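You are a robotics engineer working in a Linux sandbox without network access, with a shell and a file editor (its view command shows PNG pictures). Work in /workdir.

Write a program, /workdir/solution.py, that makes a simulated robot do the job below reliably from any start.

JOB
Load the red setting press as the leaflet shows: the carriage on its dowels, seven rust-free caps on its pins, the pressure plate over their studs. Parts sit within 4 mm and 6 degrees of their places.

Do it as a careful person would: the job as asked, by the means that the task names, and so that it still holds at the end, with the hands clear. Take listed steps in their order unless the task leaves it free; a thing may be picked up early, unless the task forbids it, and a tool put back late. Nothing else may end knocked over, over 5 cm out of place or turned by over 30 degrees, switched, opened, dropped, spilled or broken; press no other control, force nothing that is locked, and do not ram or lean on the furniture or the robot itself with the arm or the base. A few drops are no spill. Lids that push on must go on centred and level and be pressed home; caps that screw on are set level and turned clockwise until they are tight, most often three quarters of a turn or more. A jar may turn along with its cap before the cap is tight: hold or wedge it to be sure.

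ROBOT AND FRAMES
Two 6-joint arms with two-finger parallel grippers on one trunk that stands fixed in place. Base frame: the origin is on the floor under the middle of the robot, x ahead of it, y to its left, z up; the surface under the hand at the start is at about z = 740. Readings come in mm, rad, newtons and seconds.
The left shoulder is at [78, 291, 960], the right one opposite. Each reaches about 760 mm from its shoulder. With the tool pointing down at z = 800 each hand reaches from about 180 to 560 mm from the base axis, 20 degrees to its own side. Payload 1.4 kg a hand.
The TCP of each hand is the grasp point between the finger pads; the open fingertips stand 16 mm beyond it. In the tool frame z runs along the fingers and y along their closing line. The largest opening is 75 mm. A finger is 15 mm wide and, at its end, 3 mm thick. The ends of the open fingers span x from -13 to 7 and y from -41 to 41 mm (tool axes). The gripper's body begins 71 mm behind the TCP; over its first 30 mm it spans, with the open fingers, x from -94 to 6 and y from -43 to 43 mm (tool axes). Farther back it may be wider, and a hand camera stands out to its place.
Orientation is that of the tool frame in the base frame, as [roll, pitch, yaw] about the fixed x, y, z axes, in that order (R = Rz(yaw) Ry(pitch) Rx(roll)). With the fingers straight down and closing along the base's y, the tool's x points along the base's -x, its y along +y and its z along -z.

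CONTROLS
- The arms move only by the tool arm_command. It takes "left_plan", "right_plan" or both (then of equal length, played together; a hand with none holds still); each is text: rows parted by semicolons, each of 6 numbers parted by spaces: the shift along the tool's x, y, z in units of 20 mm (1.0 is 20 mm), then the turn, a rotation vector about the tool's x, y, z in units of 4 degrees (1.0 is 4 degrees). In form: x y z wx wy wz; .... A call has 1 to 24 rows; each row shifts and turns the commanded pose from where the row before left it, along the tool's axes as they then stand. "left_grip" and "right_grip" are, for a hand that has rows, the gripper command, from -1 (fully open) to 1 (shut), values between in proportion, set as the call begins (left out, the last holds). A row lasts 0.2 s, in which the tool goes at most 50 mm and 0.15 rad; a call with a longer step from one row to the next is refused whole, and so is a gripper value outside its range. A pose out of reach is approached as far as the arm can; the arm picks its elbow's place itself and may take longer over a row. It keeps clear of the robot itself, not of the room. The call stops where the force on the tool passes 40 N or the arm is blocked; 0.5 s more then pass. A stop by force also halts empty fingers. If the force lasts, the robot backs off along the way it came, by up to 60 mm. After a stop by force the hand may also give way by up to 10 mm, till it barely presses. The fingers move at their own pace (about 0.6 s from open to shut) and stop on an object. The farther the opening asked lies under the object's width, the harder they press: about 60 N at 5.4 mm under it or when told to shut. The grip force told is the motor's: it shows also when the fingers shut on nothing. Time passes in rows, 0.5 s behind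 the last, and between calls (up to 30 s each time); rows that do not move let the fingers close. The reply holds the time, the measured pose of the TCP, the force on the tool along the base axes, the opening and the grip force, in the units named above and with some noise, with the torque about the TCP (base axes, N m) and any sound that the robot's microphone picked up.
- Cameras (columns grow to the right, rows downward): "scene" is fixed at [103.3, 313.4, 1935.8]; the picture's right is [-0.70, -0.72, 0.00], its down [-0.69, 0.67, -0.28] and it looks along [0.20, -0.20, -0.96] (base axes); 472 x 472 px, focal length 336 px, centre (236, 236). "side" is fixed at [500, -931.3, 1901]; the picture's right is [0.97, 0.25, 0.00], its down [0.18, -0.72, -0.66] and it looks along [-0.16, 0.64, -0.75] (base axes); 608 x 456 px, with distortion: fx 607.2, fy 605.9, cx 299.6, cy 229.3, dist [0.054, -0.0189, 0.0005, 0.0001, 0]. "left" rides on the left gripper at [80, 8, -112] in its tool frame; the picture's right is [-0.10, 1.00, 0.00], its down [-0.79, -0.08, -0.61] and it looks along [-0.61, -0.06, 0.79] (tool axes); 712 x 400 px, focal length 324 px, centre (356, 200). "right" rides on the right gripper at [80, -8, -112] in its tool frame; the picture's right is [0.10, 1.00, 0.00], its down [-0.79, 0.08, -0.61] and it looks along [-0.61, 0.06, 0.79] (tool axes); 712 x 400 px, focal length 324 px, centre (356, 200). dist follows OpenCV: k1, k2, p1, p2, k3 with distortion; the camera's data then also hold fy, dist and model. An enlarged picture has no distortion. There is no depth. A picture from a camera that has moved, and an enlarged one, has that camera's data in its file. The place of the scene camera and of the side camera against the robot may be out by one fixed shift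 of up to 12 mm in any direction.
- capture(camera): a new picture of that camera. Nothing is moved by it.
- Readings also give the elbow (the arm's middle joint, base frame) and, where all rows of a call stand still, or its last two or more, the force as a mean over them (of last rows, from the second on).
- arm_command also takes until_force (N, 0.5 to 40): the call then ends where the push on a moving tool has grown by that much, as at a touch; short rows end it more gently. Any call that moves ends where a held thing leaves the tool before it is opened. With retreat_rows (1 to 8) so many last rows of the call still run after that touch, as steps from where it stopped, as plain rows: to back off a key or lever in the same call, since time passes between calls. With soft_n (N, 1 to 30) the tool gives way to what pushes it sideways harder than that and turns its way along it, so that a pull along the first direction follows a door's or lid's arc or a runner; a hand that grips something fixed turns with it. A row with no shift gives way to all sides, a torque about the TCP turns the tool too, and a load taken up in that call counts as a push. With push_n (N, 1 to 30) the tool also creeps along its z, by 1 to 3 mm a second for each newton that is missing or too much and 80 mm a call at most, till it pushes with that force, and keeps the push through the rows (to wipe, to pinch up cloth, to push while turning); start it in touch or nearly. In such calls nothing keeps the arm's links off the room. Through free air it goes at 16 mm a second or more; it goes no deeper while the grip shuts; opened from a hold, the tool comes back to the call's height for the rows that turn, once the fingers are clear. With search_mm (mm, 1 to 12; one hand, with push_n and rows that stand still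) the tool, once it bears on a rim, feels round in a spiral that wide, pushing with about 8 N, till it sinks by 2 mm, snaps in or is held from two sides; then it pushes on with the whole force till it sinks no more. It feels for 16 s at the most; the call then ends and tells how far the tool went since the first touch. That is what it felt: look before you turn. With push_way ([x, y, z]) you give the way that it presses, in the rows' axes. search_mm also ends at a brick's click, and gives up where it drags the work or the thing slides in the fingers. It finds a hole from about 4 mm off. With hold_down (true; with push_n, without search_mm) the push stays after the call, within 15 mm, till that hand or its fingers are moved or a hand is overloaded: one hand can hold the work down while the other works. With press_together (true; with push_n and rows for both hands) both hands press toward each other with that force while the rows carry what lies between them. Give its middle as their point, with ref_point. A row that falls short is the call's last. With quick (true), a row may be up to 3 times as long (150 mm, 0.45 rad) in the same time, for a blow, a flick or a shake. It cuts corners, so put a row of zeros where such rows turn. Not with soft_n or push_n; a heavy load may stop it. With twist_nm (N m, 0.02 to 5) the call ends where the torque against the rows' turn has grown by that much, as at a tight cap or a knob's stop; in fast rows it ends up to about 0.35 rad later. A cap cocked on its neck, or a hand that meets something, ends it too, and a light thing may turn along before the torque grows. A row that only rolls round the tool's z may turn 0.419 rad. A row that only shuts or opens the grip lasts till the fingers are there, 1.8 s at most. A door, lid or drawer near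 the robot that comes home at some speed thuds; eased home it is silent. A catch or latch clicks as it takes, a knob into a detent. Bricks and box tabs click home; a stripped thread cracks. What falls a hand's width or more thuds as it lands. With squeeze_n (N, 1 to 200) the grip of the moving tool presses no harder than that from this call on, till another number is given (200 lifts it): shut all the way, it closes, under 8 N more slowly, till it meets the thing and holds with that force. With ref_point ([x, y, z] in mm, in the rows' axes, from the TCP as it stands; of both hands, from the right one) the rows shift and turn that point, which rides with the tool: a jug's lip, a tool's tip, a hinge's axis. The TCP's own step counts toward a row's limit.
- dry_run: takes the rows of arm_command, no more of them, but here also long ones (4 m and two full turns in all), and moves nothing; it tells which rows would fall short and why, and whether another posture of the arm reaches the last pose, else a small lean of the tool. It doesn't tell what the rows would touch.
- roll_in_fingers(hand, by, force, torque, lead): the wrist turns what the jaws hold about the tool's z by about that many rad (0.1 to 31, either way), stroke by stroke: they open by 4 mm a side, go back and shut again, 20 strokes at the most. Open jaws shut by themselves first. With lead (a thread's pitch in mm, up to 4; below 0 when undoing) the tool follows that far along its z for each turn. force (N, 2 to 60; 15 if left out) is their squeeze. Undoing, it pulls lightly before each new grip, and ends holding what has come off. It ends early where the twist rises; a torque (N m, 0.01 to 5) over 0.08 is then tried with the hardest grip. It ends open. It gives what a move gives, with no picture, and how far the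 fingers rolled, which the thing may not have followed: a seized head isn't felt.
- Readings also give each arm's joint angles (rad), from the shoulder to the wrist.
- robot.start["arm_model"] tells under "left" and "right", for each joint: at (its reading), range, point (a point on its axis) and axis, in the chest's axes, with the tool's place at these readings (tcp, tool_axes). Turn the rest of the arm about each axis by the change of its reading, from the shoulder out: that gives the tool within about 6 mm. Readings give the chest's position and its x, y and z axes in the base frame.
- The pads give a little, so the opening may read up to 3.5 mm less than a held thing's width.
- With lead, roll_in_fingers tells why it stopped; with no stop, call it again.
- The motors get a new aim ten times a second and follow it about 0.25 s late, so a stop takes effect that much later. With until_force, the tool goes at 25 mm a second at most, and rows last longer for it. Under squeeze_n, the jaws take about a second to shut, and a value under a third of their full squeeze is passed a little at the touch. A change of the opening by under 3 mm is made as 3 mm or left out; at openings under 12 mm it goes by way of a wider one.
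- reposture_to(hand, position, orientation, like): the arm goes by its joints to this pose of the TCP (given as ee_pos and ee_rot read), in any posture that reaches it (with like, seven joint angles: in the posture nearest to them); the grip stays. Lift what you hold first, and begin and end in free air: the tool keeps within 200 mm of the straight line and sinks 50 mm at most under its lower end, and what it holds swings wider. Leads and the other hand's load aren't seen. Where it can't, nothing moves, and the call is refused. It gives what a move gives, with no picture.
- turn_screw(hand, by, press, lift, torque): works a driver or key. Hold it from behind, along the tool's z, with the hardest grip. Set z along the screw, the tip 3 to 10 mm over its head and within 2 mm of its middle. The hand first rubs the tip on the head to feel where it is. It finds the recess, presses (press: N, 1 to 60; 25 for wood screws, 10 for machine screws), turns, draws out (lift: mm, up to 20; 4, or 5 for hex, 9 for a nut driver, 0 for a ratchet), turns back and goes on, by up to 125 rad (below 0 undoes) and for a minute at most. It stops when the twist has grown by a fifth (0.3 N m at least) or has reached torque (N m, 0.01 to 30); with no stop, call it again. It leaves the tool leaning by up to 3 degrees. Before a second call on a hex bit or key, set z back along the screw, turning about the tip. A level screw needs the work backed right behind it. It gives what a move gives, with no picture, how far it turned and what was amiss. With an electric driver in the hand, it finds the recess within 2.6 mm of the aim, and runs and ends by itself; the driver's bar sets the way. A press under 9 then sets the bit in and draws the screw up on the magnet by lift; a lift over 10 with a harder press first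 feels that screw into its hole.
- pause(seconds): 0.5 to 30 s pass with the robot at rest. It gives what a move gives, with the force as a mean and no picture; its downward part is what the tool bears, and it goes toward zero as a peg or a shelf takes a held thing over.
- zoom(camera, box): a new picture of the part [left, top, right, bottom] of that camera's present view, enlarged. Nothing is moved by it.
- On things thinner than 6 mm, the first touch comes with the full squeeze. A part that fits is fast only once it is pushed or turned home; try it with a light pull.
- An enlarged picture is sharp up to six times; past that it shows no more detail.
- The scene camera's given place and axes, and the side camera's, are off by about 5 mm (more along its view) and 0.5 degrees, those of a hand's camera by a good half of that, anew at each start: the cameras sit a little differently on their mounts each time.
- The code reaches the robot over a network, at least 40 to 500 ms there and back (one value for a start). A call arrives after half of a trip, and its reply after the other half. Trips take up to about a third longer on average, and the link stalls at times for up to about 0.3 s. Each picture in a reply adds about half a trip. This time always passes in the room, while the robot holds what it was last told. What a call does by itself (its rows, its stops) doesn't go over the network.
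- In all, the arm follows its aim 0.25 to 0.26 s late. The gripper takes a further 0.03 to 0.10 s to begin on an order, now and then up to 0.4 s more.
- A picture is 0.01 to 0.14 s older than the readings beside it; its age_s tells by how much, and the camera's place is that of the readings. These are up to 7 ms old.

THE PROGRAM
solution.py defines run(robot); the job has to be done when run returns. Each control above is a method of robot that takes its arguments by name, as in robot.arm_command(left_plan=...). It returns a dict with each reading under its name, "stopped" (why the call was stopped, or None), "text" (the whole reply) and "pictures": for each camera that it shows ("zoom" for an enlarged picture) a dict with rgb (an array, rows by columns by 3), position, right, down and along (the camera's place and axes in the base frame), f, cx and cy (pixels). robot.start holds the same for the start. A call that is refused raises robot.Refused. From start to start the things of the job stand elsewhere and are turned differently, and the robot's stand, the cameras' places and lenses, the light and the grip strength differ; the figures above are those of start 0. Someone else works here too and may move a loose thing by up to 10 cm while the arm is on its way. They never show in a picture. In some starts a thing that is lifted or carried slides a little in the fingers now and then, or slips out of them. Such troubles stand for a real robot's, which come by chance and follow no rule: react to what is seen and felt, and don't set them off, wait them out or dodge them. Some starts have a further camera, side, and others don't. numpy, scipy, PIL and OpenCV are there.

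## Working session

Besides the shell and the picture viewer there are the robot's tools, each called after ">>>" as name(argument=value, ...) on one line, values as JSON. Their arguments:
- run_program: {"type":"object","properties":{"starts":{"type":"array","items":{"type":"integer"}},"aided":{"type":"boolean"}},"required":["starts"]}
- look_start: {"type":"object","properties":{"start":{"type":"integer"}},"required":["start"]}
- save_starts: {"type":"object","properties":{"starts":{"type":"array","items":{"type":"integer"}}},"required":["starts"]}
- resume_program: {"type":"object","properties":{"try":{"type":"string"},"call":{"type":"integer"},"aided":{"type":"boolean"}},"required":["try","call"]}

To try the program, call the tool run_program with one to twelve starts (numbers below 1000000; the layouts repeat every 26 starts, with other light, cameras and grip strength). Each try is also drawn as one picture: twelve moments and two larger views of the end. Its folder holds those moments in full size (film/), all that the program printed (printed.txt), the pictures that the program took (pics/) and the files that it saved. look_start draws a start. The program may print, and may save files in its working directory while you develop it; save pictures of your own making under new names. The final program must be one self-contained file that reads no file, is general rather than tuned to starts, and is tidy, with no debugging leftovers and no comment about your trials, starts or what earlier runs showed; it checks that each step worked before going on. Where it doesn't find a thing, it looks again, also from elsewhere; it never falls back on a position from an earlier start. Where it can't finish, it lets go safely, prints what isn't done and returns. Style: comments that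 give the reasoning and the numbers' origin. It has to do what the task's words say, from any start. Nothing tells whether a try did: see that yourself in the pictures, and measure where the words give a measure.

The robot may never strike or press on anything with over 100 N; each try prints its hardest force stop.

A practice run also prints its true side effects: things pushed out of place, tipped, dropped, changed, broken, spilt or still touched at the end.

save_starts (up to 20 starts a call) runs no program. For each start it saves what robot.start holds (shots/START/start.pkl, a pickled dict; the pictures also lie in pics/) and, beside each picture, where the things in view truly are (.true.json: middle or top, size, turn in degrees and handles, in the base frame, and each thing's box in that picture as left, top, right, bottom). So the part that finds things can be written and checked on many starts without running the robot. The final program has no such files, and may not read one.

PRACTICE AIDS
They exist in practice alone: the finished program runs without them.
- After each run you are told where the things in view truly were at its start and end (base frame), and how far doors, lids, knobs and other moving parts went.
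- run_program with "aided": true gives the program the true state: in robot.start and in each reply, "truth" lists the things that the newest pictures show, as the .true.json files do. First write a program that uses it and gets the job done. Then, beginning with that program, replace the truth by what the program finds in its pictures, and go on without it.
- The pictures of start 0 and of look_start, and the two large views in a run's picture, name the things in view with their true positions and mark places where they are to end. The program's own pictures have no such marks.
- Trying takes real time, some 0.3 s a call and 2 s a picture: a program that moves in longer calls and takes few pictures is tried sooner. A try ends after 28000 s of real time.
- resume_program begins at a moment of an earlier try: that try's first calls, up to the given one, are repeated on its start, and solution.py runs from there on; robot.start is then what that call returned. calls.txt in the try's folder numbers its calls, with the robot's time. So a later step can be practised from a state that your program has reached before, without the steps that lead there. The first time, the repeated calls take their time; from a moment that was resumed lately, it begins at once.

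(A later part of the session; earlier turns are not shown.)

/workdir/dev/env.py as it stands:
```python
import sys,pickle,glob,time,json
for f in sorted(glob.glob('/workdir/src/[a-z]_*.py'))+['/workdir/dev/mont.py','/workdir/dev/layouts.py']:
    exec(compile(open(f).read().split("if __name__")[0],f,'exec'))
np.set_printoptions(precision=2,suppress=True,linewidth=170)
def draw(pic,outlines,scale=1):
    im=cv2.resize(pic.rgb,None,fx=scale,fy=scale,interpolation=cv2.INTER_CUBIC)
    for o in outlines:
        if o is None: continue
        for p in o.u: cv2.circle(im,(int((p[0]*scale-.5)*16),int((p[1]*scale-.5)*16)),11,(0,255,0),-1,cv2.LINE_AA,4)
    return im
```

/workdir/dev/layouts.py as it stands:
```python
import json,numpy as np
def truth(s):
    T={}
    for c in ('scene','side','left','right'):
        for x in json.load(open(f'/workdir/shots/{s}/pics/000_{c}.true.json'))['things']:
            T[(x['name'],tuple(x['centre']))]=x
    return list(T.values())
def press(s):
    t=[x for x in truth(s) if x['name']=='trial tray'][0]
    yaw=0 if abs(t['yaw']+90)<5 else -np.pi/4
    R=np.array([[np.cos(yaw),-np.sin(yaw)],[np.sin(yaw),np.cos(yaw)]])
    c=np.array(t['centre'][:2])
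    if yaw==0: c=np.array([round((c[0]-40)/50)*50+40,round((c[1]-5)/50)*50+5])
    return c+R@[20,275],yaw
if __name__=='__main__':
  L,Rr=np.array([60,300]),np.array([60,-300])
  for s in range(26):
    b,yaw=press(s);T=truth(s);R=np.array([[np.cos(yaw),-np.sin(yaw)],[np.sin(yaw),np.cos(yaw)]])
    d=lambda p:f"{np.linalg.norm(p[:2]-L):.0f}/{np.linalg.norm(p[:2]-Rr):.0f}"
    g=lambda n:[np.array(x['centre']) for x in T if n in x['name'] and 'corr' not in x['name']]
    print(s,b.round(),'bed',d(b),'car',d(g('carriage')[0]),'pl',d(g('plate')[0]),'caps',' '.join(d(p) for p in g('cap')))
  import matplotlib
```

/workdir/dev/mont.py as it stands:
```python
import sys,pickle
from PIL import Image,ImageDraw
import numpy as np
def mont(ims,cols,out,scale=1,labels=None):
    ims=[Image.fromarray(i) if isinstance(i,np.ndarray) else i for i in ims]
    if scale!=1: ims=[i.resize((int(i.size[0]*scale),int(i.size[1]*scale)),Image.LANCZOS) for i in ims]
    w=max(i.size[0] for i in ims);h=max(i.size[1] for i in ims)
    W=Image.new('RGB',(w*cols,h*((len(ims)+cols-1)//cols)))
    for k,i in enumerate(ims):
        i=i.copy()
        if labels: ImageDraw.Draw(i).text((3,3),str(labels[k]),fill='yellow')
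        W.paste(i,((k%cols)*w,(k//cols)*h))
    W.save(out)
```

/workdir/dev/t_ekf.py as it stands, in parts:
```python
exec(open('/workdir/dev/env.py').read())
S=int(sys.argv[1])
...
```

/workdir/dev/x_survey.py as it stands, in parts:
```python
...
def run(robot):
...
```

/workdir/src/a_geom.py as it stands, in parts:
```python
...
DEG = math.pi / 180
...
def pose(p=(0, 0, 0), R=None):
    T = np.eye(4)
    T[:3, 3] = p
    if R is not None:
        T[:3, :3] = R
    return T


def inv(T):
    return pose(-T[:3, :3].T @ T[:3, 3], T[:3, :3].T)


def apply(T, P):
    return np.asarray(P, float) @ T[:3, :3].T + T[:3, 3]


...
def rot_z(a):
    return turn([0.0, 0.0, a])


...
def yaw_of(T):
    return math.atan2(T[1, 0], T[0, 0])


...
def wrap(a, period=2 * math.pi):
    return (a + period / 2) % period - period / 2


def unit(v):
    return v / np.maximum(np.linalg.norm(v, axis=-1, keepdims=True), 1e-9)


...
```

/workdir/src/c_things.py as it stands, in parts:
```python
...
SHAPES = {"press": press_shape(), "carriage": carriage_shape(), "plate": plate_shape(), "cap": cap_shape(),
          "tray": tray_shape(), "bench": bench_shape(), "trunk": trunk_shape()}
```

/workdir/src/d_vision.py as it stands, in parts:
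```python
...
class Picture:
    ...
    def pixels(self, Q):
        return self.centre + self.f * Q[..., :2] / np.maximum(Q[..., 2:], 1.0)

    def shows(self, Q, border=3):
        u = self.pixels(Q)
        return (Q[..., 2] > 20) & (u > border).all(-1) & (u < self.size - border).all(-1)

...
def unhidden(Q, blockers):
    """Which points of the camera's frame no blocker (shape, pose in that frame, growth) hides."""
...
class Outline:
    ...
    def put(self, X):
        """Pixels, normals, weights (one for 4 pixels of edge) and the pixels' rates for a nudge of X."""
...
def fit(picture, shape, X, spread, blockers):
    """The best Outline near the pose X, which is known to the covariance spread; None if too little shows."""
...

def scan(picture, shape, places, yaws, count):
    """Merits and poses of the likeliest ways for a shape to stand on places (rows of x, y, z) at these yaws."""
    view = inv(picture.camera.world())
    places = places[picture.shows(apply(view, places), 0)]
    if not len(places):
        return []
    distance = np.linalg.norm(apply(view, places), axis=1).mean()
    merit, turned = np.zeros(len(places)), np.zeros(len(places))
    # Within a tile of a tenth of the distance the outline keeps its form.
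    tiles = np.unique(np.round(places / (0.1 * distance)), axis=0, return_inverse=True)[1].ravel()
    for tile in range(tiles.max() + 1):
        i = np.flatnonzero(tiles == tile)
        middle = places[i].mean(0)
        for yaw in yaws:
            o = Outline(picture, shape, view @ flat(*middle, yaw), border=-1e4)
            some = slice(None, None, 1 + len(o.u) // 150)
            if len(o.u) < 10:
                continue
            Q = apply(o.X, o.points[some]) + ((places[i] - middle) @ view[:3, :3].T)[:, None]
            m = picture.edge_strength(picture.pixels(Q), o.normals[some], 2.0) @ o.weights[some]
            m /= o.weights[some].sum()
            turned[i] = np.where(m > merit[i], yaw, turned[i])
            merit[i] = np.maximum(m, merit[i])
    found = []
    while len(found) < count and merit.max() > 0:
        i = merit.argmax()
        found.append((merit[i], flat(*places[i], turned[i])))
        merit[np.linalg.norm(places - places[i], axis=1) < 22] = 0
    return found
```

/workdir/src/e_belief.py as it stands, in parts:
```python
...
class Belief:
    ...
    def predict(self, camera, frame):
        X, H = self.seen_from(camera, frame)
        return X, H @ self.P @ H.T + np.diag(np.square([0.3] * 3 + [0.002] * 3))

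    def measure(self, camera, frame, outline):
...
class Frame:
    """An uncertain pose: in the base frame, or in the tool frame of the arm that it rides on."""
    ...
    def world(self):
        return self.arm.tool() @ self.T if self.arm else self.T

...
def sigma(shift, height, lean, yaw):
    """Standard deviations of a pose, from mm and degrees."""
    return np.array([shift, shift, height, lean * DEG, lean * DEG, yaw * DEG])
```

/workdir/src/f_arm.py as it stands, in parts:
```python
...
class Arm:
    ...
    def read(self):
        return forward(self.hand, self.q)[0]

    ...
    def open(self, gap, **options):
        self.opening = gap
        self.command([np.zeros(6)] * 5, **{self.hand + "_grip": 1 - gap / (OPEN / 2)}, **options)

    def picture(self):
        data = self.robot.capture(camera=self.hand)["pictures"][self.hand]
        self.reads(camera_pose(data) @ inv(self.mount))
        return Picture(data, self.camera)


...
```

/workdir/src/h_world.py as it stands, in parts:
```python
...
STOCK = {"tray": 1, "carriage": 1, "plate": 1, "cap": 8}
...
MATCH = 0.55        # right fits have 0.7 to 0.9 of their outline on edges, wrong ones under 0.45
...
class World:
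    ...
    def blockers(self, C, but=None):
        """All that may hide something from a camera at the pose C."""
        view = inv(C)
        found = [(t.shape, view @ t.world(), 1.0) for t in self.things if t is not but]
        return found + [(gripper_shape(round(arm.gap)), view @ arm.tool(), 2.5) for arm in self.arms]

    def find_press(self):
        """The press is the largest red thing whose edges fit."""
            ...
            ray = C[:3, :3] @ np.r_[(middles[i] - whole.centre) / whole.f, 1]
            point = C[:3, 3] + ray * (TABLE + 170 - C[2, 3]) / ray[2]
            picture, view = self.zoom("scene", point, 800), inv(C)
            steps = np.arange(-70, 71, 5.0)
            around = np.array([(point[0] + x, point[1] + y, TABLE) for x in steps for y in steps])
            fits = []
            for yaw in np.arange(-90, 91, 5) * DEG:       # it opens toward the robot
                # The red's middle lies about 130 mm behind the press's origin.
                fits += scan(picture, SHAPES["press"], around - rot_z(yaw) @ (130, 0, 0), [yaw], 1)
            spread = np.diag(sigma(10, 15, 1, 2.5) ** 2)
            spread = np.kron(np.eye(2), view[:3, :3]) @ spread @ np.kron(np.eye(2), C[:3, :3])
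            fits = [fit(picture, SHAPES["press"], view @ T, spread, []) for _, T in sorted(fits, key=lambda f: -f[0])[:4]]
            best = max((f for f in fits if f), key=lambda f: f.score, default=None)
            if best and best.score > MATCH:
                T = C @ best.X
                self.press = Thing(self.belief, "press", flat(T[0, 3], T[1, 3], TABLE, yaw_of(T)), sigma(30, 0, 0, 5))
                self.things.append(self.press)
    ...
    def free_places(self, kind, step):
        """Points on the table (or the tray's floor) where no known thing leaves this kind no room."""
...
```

>>> run_program(starts=[107,108,110,111,113,116,119,121,124,127], aided=true)

```text
start 107: the program ran to its end; ended at 26 s after 40 calls; force stops 0; side effects: none; picture: runs/011_start107/film.png
truly, at the start (base frame, mm): setting carriage middle [360.0, 410.0, 769.0], turned 74.0 degrees; blue datum cap middle [650.0, -140.0, 779.0], turned -9.0 degrees; olive trial cap middle [309.0, -156.0, 779.0], turned -113.0 degrees; bright trial cap middle [441.0, -145.0, 779.0], turned 172.0 degrees; olive trial cap middle [608.0, -293.0, 779.0], turned -47.0 degrees; bright trial cap middle [278.0, -222.0, 779.0], turned 97.0 degrees; olive trial cap middle [430.0, -357.0, 779.0], turned -170.0 degrees; bright trial cap middle [654.0, -207.0, 779.0], turned 60.0 degrees; pressure plate middle [557.0, 330.0, 758.0], turned -62.0 degrees; corroded trial cap middle [408.0, -213.0, 785.0], turned -90.0 degrees; trial tray middle [440.0, -245.0, 755.0], turned -90.0 degrees; laundry crate middle [450.0, -695.0, 775.0], turned -90.0 degrees
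truly, at the end (base frame, mm): setting carriage middle [360.0, 410.0, 769.0], turned 74.0 degrees; blue datum cap middle [650.0, -140.0, 779.0], turned -9.0 degrees; olive trial cap middle [309.0, -156.0, 779.0], turned -113.0 degrees; bright trial cap middle [441.0, -145.0, 779.0], turned 172.0 degrees; olive trial cap middle [608.0, -293.0, 779.0], turned -47.0 degrees; bright trial cap middle [278.0, -222.0, 779.0], turned 97.0 degrees; olive trial cap middle [430.0, -357.0, 779.0], turned -170.0 degrees; bright trial cap middle [654.0, -207.0, 779.0], turned 60.0 degrees; pressure plate middle [557.0, 330.0, 758.0], turned -62.0 degrees
None None True (array([452.,  30.]), -0.1) 6 ['scene', 'side']

start 108: the program ran to its end; ended at 21 s after 39 calls; force stops 0; side effects: none; picture: runs/011_start108/film.png
truly, at the start (base frame, mm): setting carriage middle [383.0, 650.0, 769.0], turned 109.0 degrees; blue datum cap middle [410.0, -29.0, 785.0], turned -132.0 degrees; olive trial cap middle [289.0, 129.0, 779.0], turned -91.0 degrees; bright trial cap middle [294.0, 185.0, 779.0], turned 2.0 degrees; olive trial cap middle [659.0, 64.0, 779.0], turned -117.0 degrees; bright trial cap middle [314.0, -125.0, 779.0], turned 177.0 degrees; olive trial cap middle [631.0, -55.0, 779.0], turned 33.0 degrees; bright trial cap middle [427.0, -158.0, 779.0], turned -114.0 degrees; pressure plate middle [571.0, 607.0, 758.0], turned -90.0 degrees; laundry crate middle [450.0, -445.0, 775.0], turned -90.0 degrees; corroded trial cap middle [408.0, 36.0, 785.0], turned -90.0 degrees; trial tray middle [440.0, 5.0, 755.0], turned -90.0 degrees
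truly, at the end (base frame, mm): setting carriage middle [383.0, 650.0, 769.0], turned 109.0 degrees; blue datum cap middle [410.0, -29.0, 785.0], turned -132.0 degrees; olive trial cap middle [289.0, 129.0, 779.0], turned -91.0 degrees; bright trial cap middle [294.0, 185.0, 779.0], turned 2.0 degrees; olive trial cap middle [659.0, 64.0, 779.0], turned -117.0 degrees; bright trial cap middle [314.0, -125.0, 779.0], turned 177.0 degrees; olive trial cap middle [631.0, -55.0, 779.0], turned 33.0 degrees; bright trial cap middle [427.0, -158.0, 779.0], turned -114.0 degrees; pressure plate middle [571.0, 607.0, 758.0], turned -90.0 degrees
None None True (array([451., 286.]), 0.7) 6 ['scene', 'side']

start 110: the program ran to its end; ended at 31 s after 36 calls; force stops 0; side effects: none; picture: runs/011_start110/film.png
truly, at the start (base frame, mm): setting carriage middle [473.0, 319.0, 769.0], turned 105.0 degrees; blue datum cap middle [397.0, -90.0, 779.0], turned 19.0 degrees; olive trial cap middle [381.0, -442.0, 779.0], turned -172.0 degrees; bright trial cap middle [778.0, -354.0, 779.0], turned -46.0 degrees; olive trial cap middle [462.0, -443.0, 779.0], turned 159.0 degrees; bright trial cap middle [384.0, 23.0, 779.0], turned 92.0 degrees; olive trial cap middle [536.0, -414.0, 779.0], turned 97.0 degrees; bright trial cap middle [753.0, -229.0, 779.0], turned -31.0 degrees; pressure plate middle [719.0, 239.0, 758.0], turned -99.0 degrees; corroded trial cap middle [508.0, -263.0, 785.0], turned -90.0 degrees; trial tray middle [540.0, -295.0, 755.0], turned -90.0 degrees
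truly, at the end (base frame, mm): setting carriage middle [473.0, 319.0, 769.0], turned 105.0 degrees; blue datum cap middle [397.0, -90.0, 779.0], turned 19.0 degrees; olive trial cap middle [381.0, -442.0, 779.0], turned -172.0 degrees; bright trial cap middle [778.0, -354.0, 779.0], turned -46.0 degrees; olive trial cap middle [462.0, -443.0, 779.0], turned 159.0 degrees; bright trial cap middle [384.0, 23.0, 779.0], turned 92.0 degrees; olive trial cap middle [536.0, -414.0, 779.0], turned 97.0 degrees; bright trial cap middle [753.0, -229.0, 779.0], turned -31.0 degrees; pressure plate middle [719.0, 239.0, 758.0], turned -99.0 degrees
None None True (array([564., -16.]), 0.4) 6 ['scene', 'side']

start 111: the program ran to its end; ended at 21 s after 39 calls; force stops 0; side effects: none; picture: runs/011_start111/film.png
truly, at the start (base frame, mm): setting carriage middle [573.0, 23.0, 769.0], turned -88.0 degrees; blue datum cap middle [394.0, -543.0, 779.0], turned 45.0 degrees; olive trial cap middle [336.0, -614.0, 779.0], turned 133.0 degrees; bright trial cap middle [253.0, -403.0, 779.0], turned -117.0 degrees; olive trial cap middle [104.0, -588.0, 779.0], turned 28.0 degrees; bright trial cap middle [296.0, -225.0, 779.0], turned 82.0 degrees; olive trial cap middle [58.0, -513.0, 779.0], turned 97.0 degrees; bright trial cap middle [404.0, -635.0, 779.0], turned -7.0 degrees; pressure plate middle [692.0, -175.0, 758.0], turned -23.0 degrees; corroded trial cap middle [208.0, -440.0, 785.0], turned -135.0 degrees; trial tray middle [208.0, -485.0, 755.0], turned -135.0 degrees; calculator middle [453.0, -778.0, 750.0], turned -123.0 degrees
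truly, at the end (base frame, mm): setting carriage middle [573.0, 23.0, 769.0], turned -88.0 degrees; blue datum cap middle [394.0, -543.0, 779.0], turned 45.0 degrees; olive trial cap middle [336.0, -614.0, 779.0], turned 133.0 degrees; bright trial cap middle [253.0, -403.0, 779.0], turned -117.0 degrees; olive trial cap middle [104.0, -588.0, 779.0], turned 28.0 degrees; bright trial cap middle [296.0, -225.0, 779.0], turned 82.0 degrees; olive trial cap middle [58.0, -513.0, 779.0], turned 97.0 degrees; bright trial cap middle [404.0, -635.0, 779.0], turned -7.0 degrees; pressure plate middle [692.0, -175.0, 758.0], turned -23.0 degrees; corroded trial cap middle [208.0, -440.0, 785.0], turned -135.0 degrees; trial tray middle [208.0, -485.0, 755.0], turned -135.0 degrees; laundry crate middle [-103.0, -810.0, 775.0], turned -135.0 degrees
None None True (array([ 405., -316.]), -44.9) 6 ['scene', 'side']

start 113: the program ran to its end; ended at 19 s after 39 calls; force stops 0; side effects: none; picture: runs/011_start113/film.png
truly, at the start (base frame, mm): setting carriage middle [325.0, 250.0, 769.0], turned -20.0 degrees; blue datum cap middle [416.0, -196.0, 779.0], turned -113.0 degrees; olive trial cap middle [295.0, 118.0, 779.0], turned -133.0 degrees; bright trial cap middle [385.0, -421.0, 779.0], turned -132.0 degrees; olive trial cap middle [653.0, -282.0, 779.0], turned -14.0 degrees; bright trial cap middle [678.0, -362.0, 779.0], turned 96.0 degrees; olive trial cap middle [294.0, -160.0, 779.0], turned -179.0 degrees; bright trial cap middle [547.0, -195.0, 779.0], turned 118.0 degrees; pressure plate middle [536.0, 227.0, 758.0], turned -47.0 degrees; corroded trial cap middle [408.0, -263.0, 785.0], turned -90.0 degrees; trial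 tray middle [440.0, -295.0, 755.0], turned -90.0 degrees; laundry crate middle [450.0, -745.0, 775.0], turned -90.0 degrees
truly, at the end (base frame, mm): setting carriage middle [325.0, 250.0, 769.0], turned -20.0 degrees; blue datum cap middle [416.0, -196.0, 779.0], turned -113.0 degrees; olive trial cap middle [295.0, 118.0, 779.0], turned -133.0 degrees; bright trial cap middle [385.0, -421.0, 779.0], turned -132.0 degrees; olive trial cap middle [653.0, -282.0, 779.0], turned -14.0 degrees; bright trial cap middle [678.0, -362.0, 779.0], turned 96.0 degrees; olive trial cap middle [294.0, -160.0, 779.0], turned -179.0 degrees; bright trial cap middle [547.0, -195.0, 779.0], turned 118.0 degrees; pressure plate middle [536.0, 227.0, 758.0], turned -47.0 degrees
None None True (array([452., -27.]), -0.4) 6 ['scene', 'side']

start 116: the program ran to its end; ended at 19 s after 36 calls; force stops 0; side effects: none; picture: runs/011_start116/film.png
truly, at the start (base frame, mm): setting carriage middle [414.0, 392.0, 769.0], turned -4.0 degrees; blue datum cap middle [585.0, -325.0, 779.0], turned -69.0 degrees; olive trial cap middle [345.0, -55.0, 779.0], turned 41.0 degrees; bright trial cap middle [522.0, -351.0, 779.0], turned -89.0 degrees; olive trial cap middle [467.0, -230.0, 785.0], turned -89.0 degrees; bright trial cap middle [517.0, -89.0, 779.0], turned 112.0 degrees; olive trial cap middle [394.0, -315.0, 779.0], turned -118.0 degrees; bright trial cap middle [713.0, -121.0, 779.0], turned -109.0 degrees; pressure plate middle [610.0, 357.0, 758.0], turned -74.0 degrees; laundry crate middle [500.0, -645.0, 775.0], turned -90.0 degrees; corroded trial cap middle [466.0, -167.0, 785.0], turned -89.0 degrees; trial tray middle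 [498.0, -198.0, 755.0], turned -89.0 degrees
truly, at the end (base frame, mm): setting carriage middle [414.0, 392.0, 769.0], turned -4.0 degrees; blue datum cap middle [585.0, -325.0, 779.0], turned -69.0 degrees; olive trial cap middle [345.0, -55.0, 779.0], turned 41.0 degrees; bright trial cap middle [522.0, -351.0, 779.0], turned -89.0 degrees; olive trial cap middle [467.0, -230.0, 785.0], turned -89.0 degrees; bright trial cap middle [517.0, -89.0, 779.0], turned 112.0 degrees; olive trial cap middle [394.0, -315.0, 779.0], turned -118.0 degrees; bright trial cap middle [713.0, -121.0, 779.0], turned -109.0 degrees; pressure plate middle [610.0, 357.0, 758.0], turned -74.0 degrees
None None True (array([507.,  85.]), 0.2) 6 ['scene', 'side']

start 119: the program ran to its end; ended at 19 s after 32 calls; force stops 0; side effects: none; picture: runs/011_start119/film.png
truly, at the start (base frame, mm): setting carriage middle [346.0, 330.0, 769.0], turned -56.0 degrees; blue datum cap middle [297.0, -133.0, 779.0], turned 19.0 degrees; olive trial cap middle [270.0, -300.0, 779.0], turned -152.0 degrees; bright trial cap middle [688.0, -248.0, 779.0], turned 173.0 degrees; olive trial cap middle [296.0, 59.0, 779.0], turned 105.0 degrees; bright trial cap middle [277.0, -43.0, 779.0], turned -169.0 degrees; olive trial cap middle [652.0, -322.0, 779.0], turned -167.0 degrees; bright trial cap middle [529.0, -357.0, 779.0], turned 153.0 degrees; pressure plate middle [554.0, 332.0, 758.0], turned 159.0 degrees; corroded trial cap middle [409.0, -213.0, 785.0], turned -90.0 degrees; trial tray middle [440.0, -245.0, 755.0], turned -90.0 degrees; laundry crate middle [450.0, -695.0, 775.0], turned -90.0 degrees
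truly, at the end (base frame, mm): setting carriage middle [346.0, 330.0, 769.0], turned -56.0 degrees; blue datum cap middle [297.0, -133.0, 779.0], turned 19.0 degrees; olive trial cap middle [270.0, -300.0, 779.0], turned -152.0 degrees; bright trial cap middle [688.0, -248.0, 779.0], turned 173.0 degrees; olive trial cap middle [296.0, 59.0, 779.0], turned 105.0 degrees; bright trial cap middle [277.0, -43.0, 779.0], turned -169.0 degrees; olive trial cap middle [652.0, -322.0, 779.0], turned -167.0 degrees; bright trial cap middle [529.0, -357.0, 779.0], turned 153.0 degrees; pressure plate middle [554.0, 332.0, 758.0], turned 159.0 degrees
None None True (array([452.,  26.]), -0.0) 8 ['scene', 'side']

start 121: the program ran to its end; ended at 29 s after 40 calls; force stops 0; side effects: none; picture: runs/011_start121/film.png
truly, at the start (base frame, mm): setting carriage middle [614.0, 40.0, 769.0], turned 41.0 degrees; blue datum cap middle [333.0, -663.0, 779.0], turned -61.0 degrees; olive trial cap middle [322.0, -122.0, 779.0], turned -28.0 degrees; bright trial cap middle [223.0, -279.0, 779.0], turned -164.0 degrees; olive trial cap middle [462.0, -596.0, 779.0], turned -75.0 degrees; bright trial cap middle [146.0, -515.0, 779.0], turned -178.0 degrees; olive trial cap middle [212.0, -593.0, 779.0], turned -12.0 degrees; bright trial cap middle [60.0, -469.0, 779.0], turned 57.0 degrees; pressure plate middle [737.0, -101.0, 758.0], turned 124.0 degrees; corroded trial cap middle [244.0, -404.0, 785.0], turned -135.0 degrees; trial tray middle [244.0, -449.0, 755.0], turned -135.0 degrees; laundry crate middle [-67.0, -774.0, 775.0], turned -135.0 degrees; two-way radio middle [403.0, -856.0, 832.0], turned -150.0 degrees
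truly, at the end (base frame, mm): setting carriage middle [614.0, 40.0, 769.0], turned 41.0 degrees; blue datum cap middle [333.0, -663.0, 779.0], turned -61.0 degrees; olive trial cap middle [322.0, -122.0, 779.0], turned -28.0 degrees; bright trial cap middle [223.0, -279.0, 779.0], turned -164.0 degrees; olive trial cap middle [462.0, -596.0, 779.0], turned -75.0 degrees; bright trial cap middle [146.0, -515.0, 779.0], turned -178.0 degrees; olive trial cap middle [212.0, -593.0, 779.0], turned -12.0 degrees; bright trial cap middle [60.0, -469.0, 779.0], turned 57.0 degrees; pressure plate middle [737.0, -101.0, 758.0], turned 124.0 degrees; laundry crate middle [-67.0, -774.0, 775.0], turned -135.0 degrees; corroded trial cap middle [244.0, -404.0, 785.0], turned -135.0 degrees; trial tray middle [244.0, -449.0, 755.0], turned -135.0 degrees
None None True (array([ 469., -235.]), -44.5) 9 ['scene', 'side']

start 124: the program ran to its end; ended at 24 s after 36 calls; force stops 0; side effects: none; picture: runs/011_start124/film.png
truly, at the start (base frame, mm): setting carriage middle [348.0, 533.0, 769.0], turned 53.0 degrees; blue datum cap middle [613.0, -209.0, 779.0], turned -24.0 degrees; olive trial cap middle [294.0, 252.0, 779.0], turned -156.0 degrees; bright trial cap middle [431.0, -204.0, 779.0], turned 133.0 degrees; olive trial cap middle [642.0, -37.0, 779.0], turned -137.0 degrees; bright trial cap middle [295.0, 110.0, 779.0], turned 159.0 degrees; olive trial cap middle [360.0, -254.0, 779.0], turned -25.0 degrees; bright trial cap middle [690.0, -118.0, 779.0], turned 81.0 degrees; pressure plate middle [567.0, 501.0, 758.0], turned -48.0 degrees; laundry crate middle [450.0, -545.0, 775.0], turned -90.0 degrees; corroded trial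 cap middle [408.0, -63.0, 785.0], turned -90.0 degrees; trial tray middle [440.0, -95.0, 755.0], turned -90.0 degrees
truly, at the end (base frame, mm): setting carriage middle [348.0, 533.0, 769.0], turned 53.0 degrees; blue datum cap middle [613.0, -209.0, 779.0], turned -24.0 degrees; olive trial cap middle [294.0, 252.0, 779.0], turned -156.0 degrees; bright trial cap middle [431.0, -204.0, 779.0], turned 133.0 degrees; olive trial cap middle [642.0, -37.0, 779.0], turned -137.0 degrees; bright trial cap middle [295.0, 110.0, 779.0], turned 159.0 degrees; olive trial cap middle [360.0, -254.0, 779.0], turned -25.0 degrees; bright trial cap middle [690.0, -118.0, 779.0], turned 81.0 degrees; pressure plate middle [567.0, 501.0, 758.0], turned -48.0 degrees
None None True (array([447., 183.]), -0.3) 5 ['scene', 'side']

start 127: the program ran to its end; ended at 17 s after 35 calls; force stops 0; side effects: none; picture: runs/011_start127/film.png
truly, at the start (base frame, mm): setting carriage middle [271.0, 362.0, 769.0], turned 120.0 degrees; blue datum cap middle [365.0, -355.0, 779.0], turned -124.0 degrees; olive trial cap middle [211.0, -345.0, 779.0], turned 133.0 degrees; bright trial cap middle [278.0, -331.0, 779.0], turned -1.0 degrees; olive trial cap middle [231.0, -35.0, 779.0], turned -109.0 degrees; bright trial cap middle [201.0, 35.0, 779.0], turned 57.0 degrees; olive trial cap middle [520.0, -117.0, 779.0], turned -118.0 degrees; bright trial cap middle [564.0, -185.0, 779.0], turned -106.0 degrees; pressure plate middle [459.0, 441.0, 758.0], turned 4.0 degrees; laundry crate middle [350.0, -645.0, 775.0], turned -90.0 degrees; corroded trial cap middle [308.0, -163.0, 785.0], turned -90.0 degrees; trial tray middle [340.0, -195.0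, 755.0], turned -90.0 degrees
truly, at the end (base frame, mm): setting carriage middle [271.0, 362.0, 769.0], turned 120.0 degrees; blue datum cap middle [365.0, -355.0, 779.0], turned -124.0 degrees; olive trial cap middle [211.0, -345.0, 779.0], turned 133.0 degrees; bright trial cap middle [278.0, -331.0, 779.0], turned -1.0 degrees; olive trial cap middle [231.0, -35.0, 779.0], turned -109.0 degrees; bright trial cap middle [201.0, 35.0, 779.0], turned 57.0 degrees; olive trial cap middle [520.0, -117.0, 779.0], turned -118.0 degrees; bright trial cap middle [564.0, -185.0, 779.0], turned -106.0 degrees; pressure plate middle [459.0, 441.0, 758.0], turned 4.0 degrees
None None True (array([356.,  76.]), -0.5) 7 ['scene', 'side']
```

```bash
cd /workdir && python3 - <<'E'
exec(open('dev/env.py').read())
ims=[]
for s in (111,121):
    d=pickle.load(open(f'runs/011_start{s}/survey.pkl','rb'))
    ims+=[d['log'][0][1]['rgb'],d['log'][1][1]['rgb'],d['start']['pictures']['side']['rgb']]
mont(ims,3,'/tmp/a.png')
E
```

```text
(no output)
```

View /tmp/a.png

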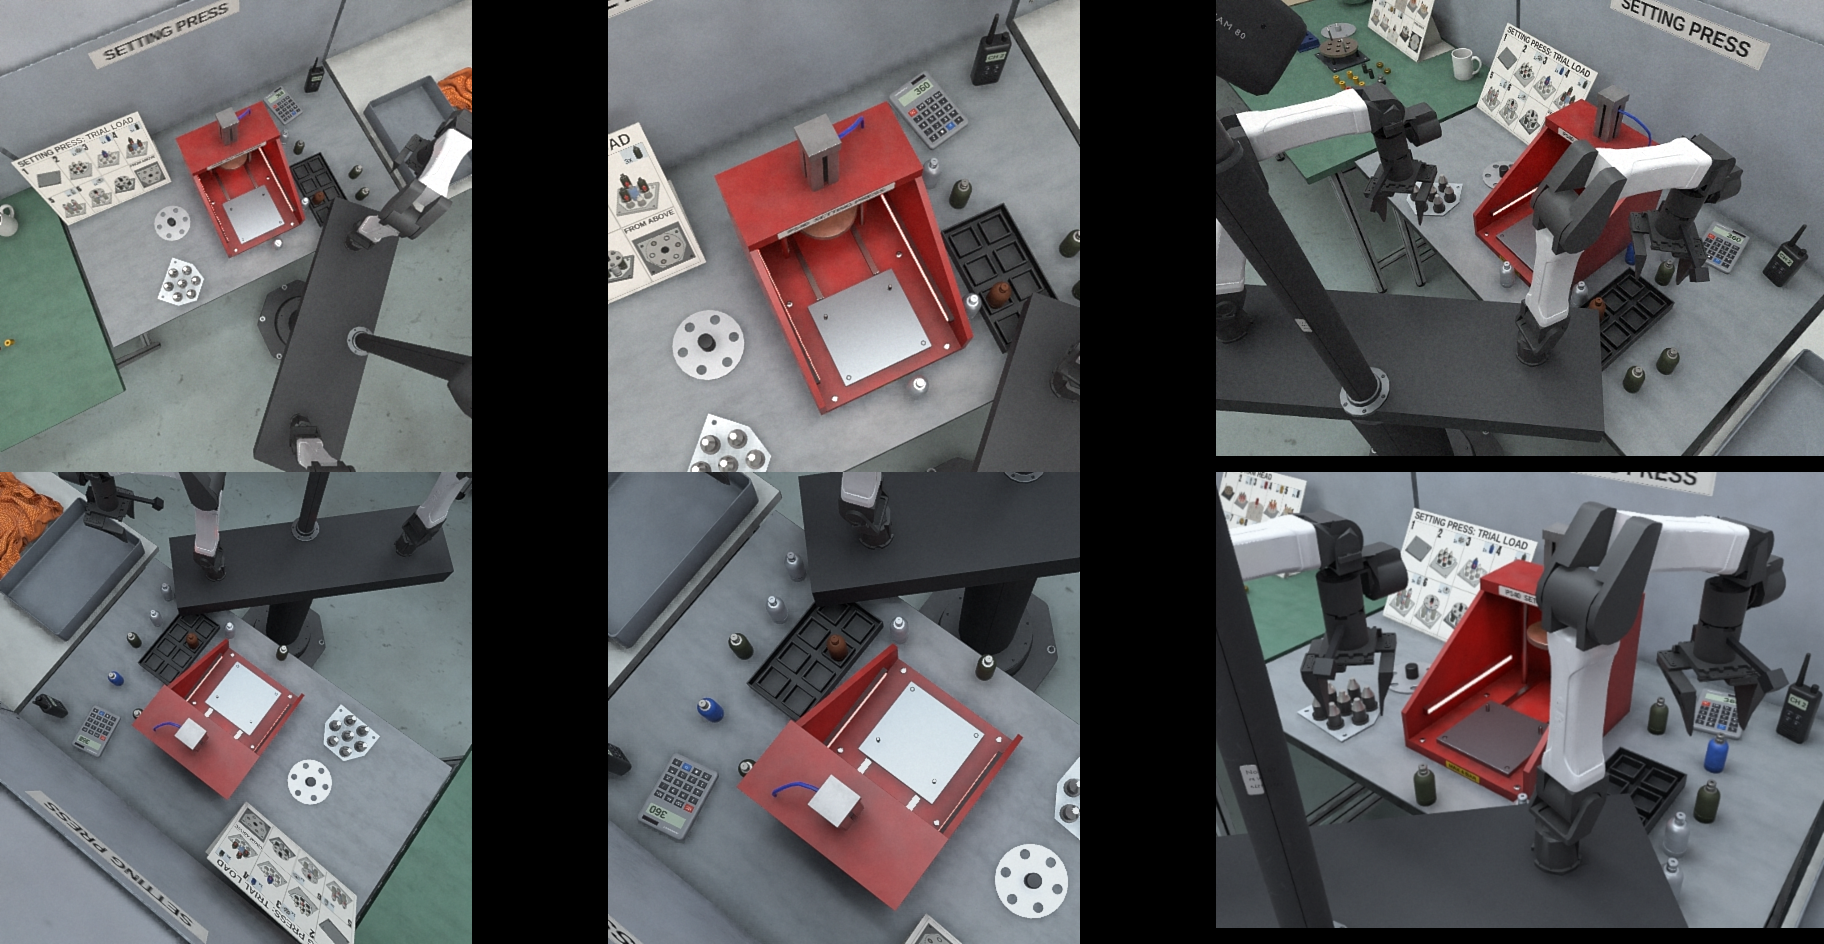

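```bash
cd /workdir && cat > dev/t_scan.py <<'E'
exec(open('/workdir/dev/env.py').read())
KN={'carriage':'setting carriage','plate':'pressure plate','tray':'trial tray'}
YAWS={'cap':[0],'plate':np.arange(0,60,10)*DEG,'carriage':np.arange(0,60,7.5)*DEG,'tray':np.arange(0,180,4)*DEG}
def tint(pic,X,bl):
    a=np.arange(24)*np.pi/12
    P=np.vstack([np.c_[r*np.cos(a),r*np.sin(a),0*a+z] for r,z in((18.4,18),(18.4,28),(18.4,38),(18.4,48),(17.2,55),(13.5,60.6))])
    Nn=np.vstack([np.c_[c*np.cos(a),c*np.sin(a),0*a+s] for c,s in((1,0),)*4+((.93,.37),(.64,.77))])
    Q=apply(X,P);face=-(unit(Q)*(Nn@X[:3,:3].T)).sum(1)
    ok=(face>.3)&pic.shows(Q)&unhidden(Q,bl)
    if ok.sum()<5: return None
    u=pic.pixels(Q[ok]).astype(int);return np.median(pic.image[u[:,1],u[:,0]],0)
rows=[]
for f in sorted(glob.glob('runs/01[01]_*/survey.pkl'))[int(sys.argv[1])::2]:
    d=pickle.load(open(f,'rb'));S=int(f.split('start')[1].split('/')[0]);log=list(d['log'])
    class R:
        start=d['start']
        def zoom(**k): return {'pictures':{'zoom':log.pop(0)[1]}}
        def capture(**k): return {'pictures':{'scene':log.pop(0)[1]}}
    w=World(R)
    for a in w.arms: a.q[0]=2*(1 if a.hand=='left' else -1)
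    w.find_press();B=w.belief;tr=d['start']['truth']
    probe=Frame(B,np.eye(4),sigma(1,1,1,1));t0=time.time()
    for name,data in log:
        cam=w.cameras[name];pic=Picture(data,cam);bl=w.blockers(cam.world())+[(SHAPES['trunk'],inv(cam.world()),5)]
        o=fit(pic,w.press.shape,*B.predict(cam,w.press),bl[1:])
        if o and o.score>MATCH and o.weights.sum()>100: B.measure(cam,w.press,o)
        for kind in STOCK:
            pl=w.free_places(kind,{'cap':3,'tray':5}.get(kind,4))
            for m,T in scan(pic,SHAPES[kind],pl,YAWS[kind],10 if kind=='cap' else 1):
                best=None;sc=[]
                for k in range(6 if kind=='carriage' else 1):
                    probe.put(T@pose(R=rot_z(k*60*DEG)),sigma(3,1,.3,0 if kind=='cap' else 3))
                    o=fit(pic,SHAPES[kind],*B.predict(cam,probe),bl)
                    if o: sc.append(o.score)
                    if o and(best is None or o.score>best.score): best=o
                if not best: continue
                W=cam.world()@best.X
                c=[x for x in tr if (kind=='cap' and x['name'].endswith('cap')) or x['name']==KN.get(kind)]
                e=[np.linalg.norm(W[:2,3]-x['centre'][:2]) for x in c];x=c[int(np.argmin(e))] if c else None
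                rows.append(dict(S=S,cam=name,kind=kind,m=m,score=best.score,share=best.share,n=best.weights.sum(),e=min(e) if e else 999,name=x and x['name'],c=x and x['centre'],sc=sorted(sc)[-2:],
                    dyaw=x and wrap(yaw_of(W)-(x['yaw']+90)*DEG,2*np.pi if kind=='carriage' else np.pi/3)/DEG,tint=tint(pic,best.X,bl) if kind=='cap' else None,grey=np.median(pic.image.reshape(-1,3),0),p=apply(inv(w.press.T),W[:3,3])))
    print(S,round(time.time()-t0),end='; ',flush=True)
pickle.dump(rows,open(f'/tmp/rows{sys.argv[1]}.pkl','wb'))
E
export OMP_NUM_THREADS=1 OPENBLAS_NUM_THREADS=1; (timeout 560 python3 dev/t_scan.py 0 & timeout 560 python3 dev/t_scan.py 1; wait)
cat > dev/t_rows.py <<'E'
import pickle,numpy as np
np.set_printoptions(precision=2,suppress=True,linewidth=170)
R=pickle.load(open('/tmp/rows0.pkl','rb'))+pickle.load(open('/tmp/rows1.pkl','rb'))
for kind in('tray','carriage','plate','cap'):
  for cam in('scene','side'):
    r=[x for x in R if x['kind']==kind and x['cam']==cam]
    best={}
    for x in r:
        if x['e']<22 and x['share']>.4:
            k=(x['S'],tuple(x['c']))
            if k not in best or x['score']>best[k]['score']: best[k]=x
    print(kind,cam,len(best),'true low',np.sort([x['score'] for x in best.values()])[:8],'merit',np.sort([x['m'] for x in best.values()])[:4])
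    F=sorted([x for x in r if x['e']>=22 and x['share']>.4],key=lambda x:-x['score'])
    print('    false',[(round(x['score'],2),round(float(x['m']),2),round(x['share'],1),x['p'][:2].round().astype(int).tolist()) for x in F[:6]])
    if kind=='carriage': print('    ',[(round(x['dyaw']),round(x['sc'][-1]-x['sc'][0],2)) for x in best.values()])
E
python3 dev/t_rows.py | sed 's/np.float64//g'
```

```text
105 100; 104 105; 107 131; 106 160; 110 132; 108 158; 113 164; Traceback (most recent call last):
  File "/workdir/dev/t_rows.py", line 3, in <module>
    R=pickle.load(open('/tmp/rows0.pkl','rb'))+pickle.load(open('/tmp/rows1.pkl','rb'))
                  ~~~~^^^^^^^^^^^^^^^^^^^^^^^
FileNotFoundError: [Errno 2] No such file or directory: '/tmp/rows0.pkl'
```

```bash
cd /workdir && nproc && cat > /tmp/p.py <<'E'
exec(open('/workdir/dev/env.py').read())
import cProfile,pstats
d=pickle.load(open('runs/010_start104/survey.pkl','rb'));log=list(d['log'])
class R:
    start=d['start']
    def zoom(**k): return {'pictures':{'zoom':log.pop(0)[1]}}
    def capture(**k): return {'pictures':{'scene':log.pop(0)[1]}}
w=World(R);w.find_press();print(len(log))
pic=Picture(log[4][1],w.cameras['scene'])
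YAWS={'cap':[0],'plate':np.arange(0,60,10)*DEG,'carriage':np.arange(0,60,7.5)*DEG,'tray':np.arange(0,180,4)*DEG}
def f():
  for kind in STOCK:
    t=time.time();pl=w.free_places(kind,{'cap':3,'tray':5}.get(kind,4));t1=time.time()
    r=scan(pic,SHAPES[kind],pl,YAWS[kind],1);t2=time.time()
    probe=Frame(w.belief,r[0][1],sigma(3,1,.3,3));fit(pic,SHAPES[kind],*w.belief.predict(pic.camera,probe),w.blockers(pic.camera.world()))
    print(kind,len(pl),round(t1-t,2),round(t2-t1,2),round(time.time()-t2,2))
cProfile.run('f()','/tmp/prof');pstats.Stats('/tmp/prof').sort_stats('tottime').print_stats(8)
E
python3 /tmp/p.py | cut -c1-150 | grep -v '^$'
```

```text
2
32
tray 21840 0.0 1.45 0.08
carriage 33975 0.0 0.97 0.18
plate 33975 0.0 0.38 0.08
cap 69636 0.01 0.1 0.05
Thu Dec 24 13:28:43 2026    /tmp/prof
         620427 function calls (620163 primitive calls) in 3.299 seconds
   Ordered by: internal time
   List reduced from 277 to 8 due to restriction <8>
   ncalls  tottime  percall  cumtime  percall filename:lineno(function)
     5148    0.666    0.000    0.666    0.000 /workdir/src/d_vision.py:26(pixels)
      964    0.509    0.001    0.873    0.001 /workdir/src/d_vision.py:33(edge_strength)
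        4    0.493    0.123    2.896    0.724 /workdir/src/d_vision.py:161(scan)
    25038    0.298    0.000    0.298    0.000 {method 'reduce' of 'numpy.ufunc' objects}
     3544    0.198    0.000    0.446    0.000 /workdir/src/b_shapes.py:23(hides)
     1068    0.068    0.000    0.225    0.000 /workdir/src/d_vision.py:87(put)
       72    0.064    0.001    0.095    0.001 /workdir/src/d_vision.py:46(crossings)
```

```bash
cd /workdir && python3 - <<'E'
s=open('/workdir/src/d_vision.py').read()
s=s.replace('''def scan(picture, shape, places, yaws, count):
    """Merits and poses of the likeliest ways for a shape to stand on places (rows of x, y, z) at these yaws."""''','''def scan(picture, shape, places, step, yaws, count):
    """Merits and poses of the likeliest ways for a shape to stand on places (step mm apart) at these yaws."""''')
s=s.replace('''    merit, turned = np.zeros(len(places)), np.zeros(len(places))
''','''    blur = max(2.0, round(0.5 * step * picture.f / distance))
    merit, turned = np.zeros(len(places)), np.zeros(len(places))
''')
s=s.replace("o.normals[some], 2.0)","o.normals[some], blur)")
s=s.replace("1 + len(o.u) // 150","1 + len(o.u) // 120")
open('/workdir/src/d_vision.py','w').write(s)
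s=open('/workdir/src/h_world.py').read()
s=s.replace("(130, 0, 0), [yaw], 1)","(130, 0, 0), 5, [yaw], 1)")
open('/workdir/src/h_world.py','w').write(s)
s=open('/workdir/dev/t_scan.py').read()
s=s.replace("pl=w.free_places(kind,{'cap':3,'tray':5}.get(kind,4))","st={'cap':3,'tray':8}.get(kind,6);pl=w.free_places(kind,st)\n            if name=='side' and kind!='cap': continue").replace("pl,YAWS[kind]","pl,st,YAWS[kind]").replace("np.arange(0,180,4)","np.arange(0,180,6)")
open('/workdir/dev/t_scan.py','w').write(s)
E
export OMP_NUM_THREADS=1 OPENBLAS_NUM_THREADS=1; (timeout 570 python3 dev/t_scan.py 0 & timeout 570 python3 dev/t_scan.py 1; wait); python3 dev/t_rows.py | sed 's/np.float64//g'
```

```text
105 47; 104 56; 107 44; 106 56; 110 51; 108 48; 113 50; 111 51; 119 46; 116 49; 124 52; 121 63; 127 44; tray scene 10 true low [0.87 0.89 0.89 0.9  0.9  0.91 0.91 0.91] merit [0.17 0.2  0.21 0.22]
    false [(0.91, 0.16, (0.4), [339, 380]), (0.89, 0.17, (0.6), [401, 277]), (0.87, 0.11, (0.4), [396, 310]), (0.84, 0.3, (0.8), [-16, -276]), (0.8, 0.21, (0.7), [404, 297]), (0.76, 0.21, (0.7), [367, 307])]
tray side 0 true low [] merit []
    false []
carriage scene 13 true low [0.81 0.83 0.83 0.84 0.85 0.86 0.86 0.87] merit [0.21 0.22 0.23 0.23]
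    false [(0.49, 0.15, (0.9), [-51, 255]), (0.48, 0.15, (0.9), [-145, 314]), (0.47, 0.14, (0.9), [-55, 301]), (0.45, 0.14, (0.6), [370, -333]), (0.45, 0.12, (0.8), [357, -293]), (0.44, 0.14, (0.9), [-56, 324])]
     [(0, 0.11), (0, 0.12), (1, 0.12), (0, 0.11), (0, 0.12), (0, 0.12), (0, 0.11), (0, 0.12), (0, 0.12), (0, 0.09), (0, 0.08), (0, 0.13), (0, 0.12)]
carriage side 0 true low [] merit []
    false []
     []
plate scene 13 true low [0.82 0.83 0.85 0.86 0.86 0.86 0.87 0.88] merit [0.16 0.2  0.2  0.24]
    false [(0.51, 0.13, (0.7), [316, 604]), (0.47, 0.17, (0.7), [-101, 258]), (0.46, 0.13, (0.7), [367, -323]), (0.45, 0.2, (0.9), [-80, 340]), (0.44, 0.14, (1.0), [321, 238]), (0.44, 0.15, (0.9), [354, 371])]
plate side 0 true low [] merit []
    false []
cap scene 92 true low [0.43 0.57 0.6  0.61 0.62 0.63 0.63 0.64] merit [0.11 0.11 0.13 0.14]
    false [(0.95, 0.3, (0.6), [-15, -426]), (0.91, 0.38, (0.8), [-15, -426]), (0.89, 0.41, (1.0), [-102, -406]), (0.89, 0.43, (1.0), [-15, -426]), (0.89, 0.42, (1.0), [-102, -406]), (0.88, 0.35, (1.0), [64, -398])]
cap side 81 true low [0.34 0.55 0.65 0.7  0.71 0.71 0.72 0.73] merit [0.12 0.15 0.16 0.16]
    false [(0.83, 0.16, (0.5), [-45, -255]), (0.77, 0.16, (0.5), [301, 519]), (0.77, 0.26, (0.6), [-140, -118]), (0.75, 0.15, (0.5), [315, 421]), (0.75, 0.25, (0.6), [-139, -121]), (0.73, 0.17, (0.5), [-121, 279])]
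```

```bash
cd /workdir && cat > dev/t_rows.py <<'E'
exec(open('/workdir/dev/env.py').read())
R=pickle.load(open('/tmp/rows0.pkl','rb'))+pickle.load(open('/tmp/rows1.pkl','rb'))
# press frames from the run's own fit: recover from the true pairs
for S in sorted({x['S'] for x in R}):
    r=[x for x in R if x['S']==S and x['kind']=='cap']
    g=[x for x in r if x['e']<15 and x['score']>.7]
    A=np.array([x['p'][:2] for x in g]);Bq=np.array([x['c'][:2] for x in g]);yaw=press(S%26)[1];Rz=rot_z(yaw)[:2,:2]
    t=np.median(Bq-A@Rz.T,0);c=[x for x in truth(S%26) if x['name'].endswith('cap')]
    for x in r:
        e=[np.linalg.norm(Rz@x['p'][:2]+t-y['centre'][:2]) for y in c];i=int(np.argmin(e));x.update(e=e[i],c=c[i]['centre'],name=c[i]['name'])
for cam in('scene','side'):
    r=[x for x in R if x['kind']=='cap' and x['cam']==cam]
    best={}
    for x in r:
        if x['e']<8 and x['share']>.4:
            k=(x['S'],tuple(x['c']))
            if k not in best or x['score']>best[k]['score']: best[k]=x
    print(cam,len(best),'true low',[(round(x['score'],2),round(float(x['m']),2),round(float(x['share']),1),x['name'][:3]) for x in sorted(best.values(),key=lambda x:x['score'])[:10]])
    print('  merit',np.percentile([x['m'] for x in best.values()],[0,5,25,50]),'err',np.percentile([x['e'] for x in best.values()],[50,90,100]))
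    tc=lambda x:[y['p'][:2] for y in R if y['S']==x['S'] and y['kind'] in('carriage','plate') and y['score']>.7]
    F=sorted([x for x in r if x['e']>=30 and x['share']>.4 and x['p'][0]<260 and not(x['p'][0]>190 and x['p'][1]>180) and all(np.linalg.norm(x['p'][:2]-p)>85 for p in tc(x))],key=lambda x:-x['score'])
    print('  false',[(x['S'],round(x['score'],2),round(float(x['m']),2),round(float(x['share']),1),x['p'][:2].round().astype(int).tolist()) for x in F[:14]])
    for n in('blue','olive','bright','corr'):
        T=np.array([x['tint']/x['grey'] for x in best.values() if x['name'].startswith(n) and x['tint'] is not None])
        f=np.c_[T.mean(1),T[:,0]/T[:,1],T[:,2]/T[:,1]]
        T=np.array([x['tint'] for x in best.values() if x['name'].startswith(n) and x['tint'] is not None])
        g=np.c_[T.mean(1),T[:,0]/T[:,1],T[:,2]/T[:,1]]
        print('  ',n,len(T),'rel',f.min(0),f.max(0),'abs',g.min(0),g.max(0))
E
python3 dev/t_rows.py | sed 's/np.float64//g'
```

```text
scene 96 true low [(0.57, 0.15, 1.0, 'bri'), (0.6, 0.22, 1.0, 'bri'), (0.61, 0.18, 0.8, 'bri'), (0.62, 0.25, 1.0, 'bri'), (0.62, 0.17, 0.7, 'bri'), (0.63, 0.26, 1.0, 'bri'), (0.63, 0.26, 1.0, 'bri'), (0.64, 0.26, 1.0, 'bri'), (0.64, 0.25, 1.0, 'bri'), (0.66, 0.29, 1.0, 'bri')]
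  merit [0.11 0.15 0.23 0.3 ] err [2.04 3.21 5.06]
  false [(106, 0.7, 0.12, 0.4, [59, -305]), (106, 0.57, 0.16, 0.5, [59, -298]), (106, 0.53, 0.17, 1.0, [-245, 623]), (104, 0.52, 0.09, 1.0, [-232, 630]), (110, 0.52, 0.09, 0.5, [97, -321]), (110, 0.52, 0.16, 1.0, [-244, 624]), (110, 0.51, 0.18, 1.0, [-244, 623]), (104, 0.51, 0.18, 1.0, [-231, 629]), (104, 0.51, 0.14, 1.0, [-231, 629]), (104, 0.51, 0.1, 1.0, [-231, 629]), (104, 0.49, 0.18, 1.0, [-231, 629]), (105, 0.49, 0.19, 0.6, [260, 177]), (106, 0.49, 0.15, 0.7, [-89, -305]), (106, 0.48, 0.14, 1.0, [-223, 618])]
   blue 10 rel [0.58 0.38 1.73] [1.03 0.65 1.96] abs [58.23  0.57  1.79] [85.39  0.66  1.96]
   olive 37 rel [0.32 0.59 0.76] [0.8  1.04 0.86] abs [32.42  0.89  0.74] [52.8   1.06  0.9 ]
   bright 37 rel [0.82 0.63 0.99] [1.54 1.04 1.06] abs [71.56  0.9   0.99] [121.02   1.11   1.14]
   corr 12 rel [0.44 1.52 0.67] [0.87 1.82 0.74] abs [41.09  1.58  0.67] [68.12  1.72  0.8 ]
side 81 true low [(0.34, 0.15, 1.0, 'oli'), (0.55, 0.17, 0.7, 'cor'), (0.65, 0.23, 1.0, 'cor'), (0.7, 0.28, 1.0, 'oli'), (0.71, 0.23, 0.9, 'cor'), (0.71, 0.26, 1.0, 'bri'), (0.71, 0.27, 1.0, 'bri'), (0.72, 0.29, 1.0, 'cor'), (0.73, 0.27, 1.0, 'bri'), (0.73, 0.29, 1.0, 'bri')]
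  merit [0.12 0.17 0.26 0.29] err [2.04 4.04 7.83]
  false [(110, 0.59, 0.27, 1.0, [-96, 573]), (110, 0.59, 0.26, 1.0, [-98, 568]), (110, 0.57, 0.25, 1.0, [-101, 562]), (110, 0.56, 0.25, 1.0, [-92, 584]), (110, 0.56, 0.27, 1.0, [-88, 592]), (110, 0.56, 0.23, 0.8, [-89, 590]), (113, 0.55, 0.24, 0.7, [-128, 152]), (119, 0.55, 0.25, 1.0, [-122, -160]), (119, 0.54, 0.24, 1.0, [-122, -162]), (107, 0.54, 0.24, 1.0, [-233, 523]), (116, 0.54, 0.23, 1.0, [-231, 530]), (110, 0.53, 0.26, 1.0, [-96, 573]), (110, 0.53, 0.26, 0.9, [-94, 576]), (119, 0.52, 0.19, 0.6, [-128, -121])]
   blue 11 rel [0.53 0.41 1.76] [1.11 0.68 2.07] abs [39.69  0.57  1.63] [75.55  0.8   1.97]
   olive 32 rel [0.28 0.59 0.73] [2.05 1.25 0.99] abs [26.98  0.9   0.73] [149.96   1.31   1.01]
   bright 28 rel [0.65 0.55 0.99] [1.78 1.09 1.1 ] abs [72.47  0.94  0.99] [125.66   1.22   1.09]
   corr 10 rel [0.39 1.22 0.66] [0.7  1.72 0.77] abs [33.43  1.19  0.67] [49.59  1.77  0.79]
```

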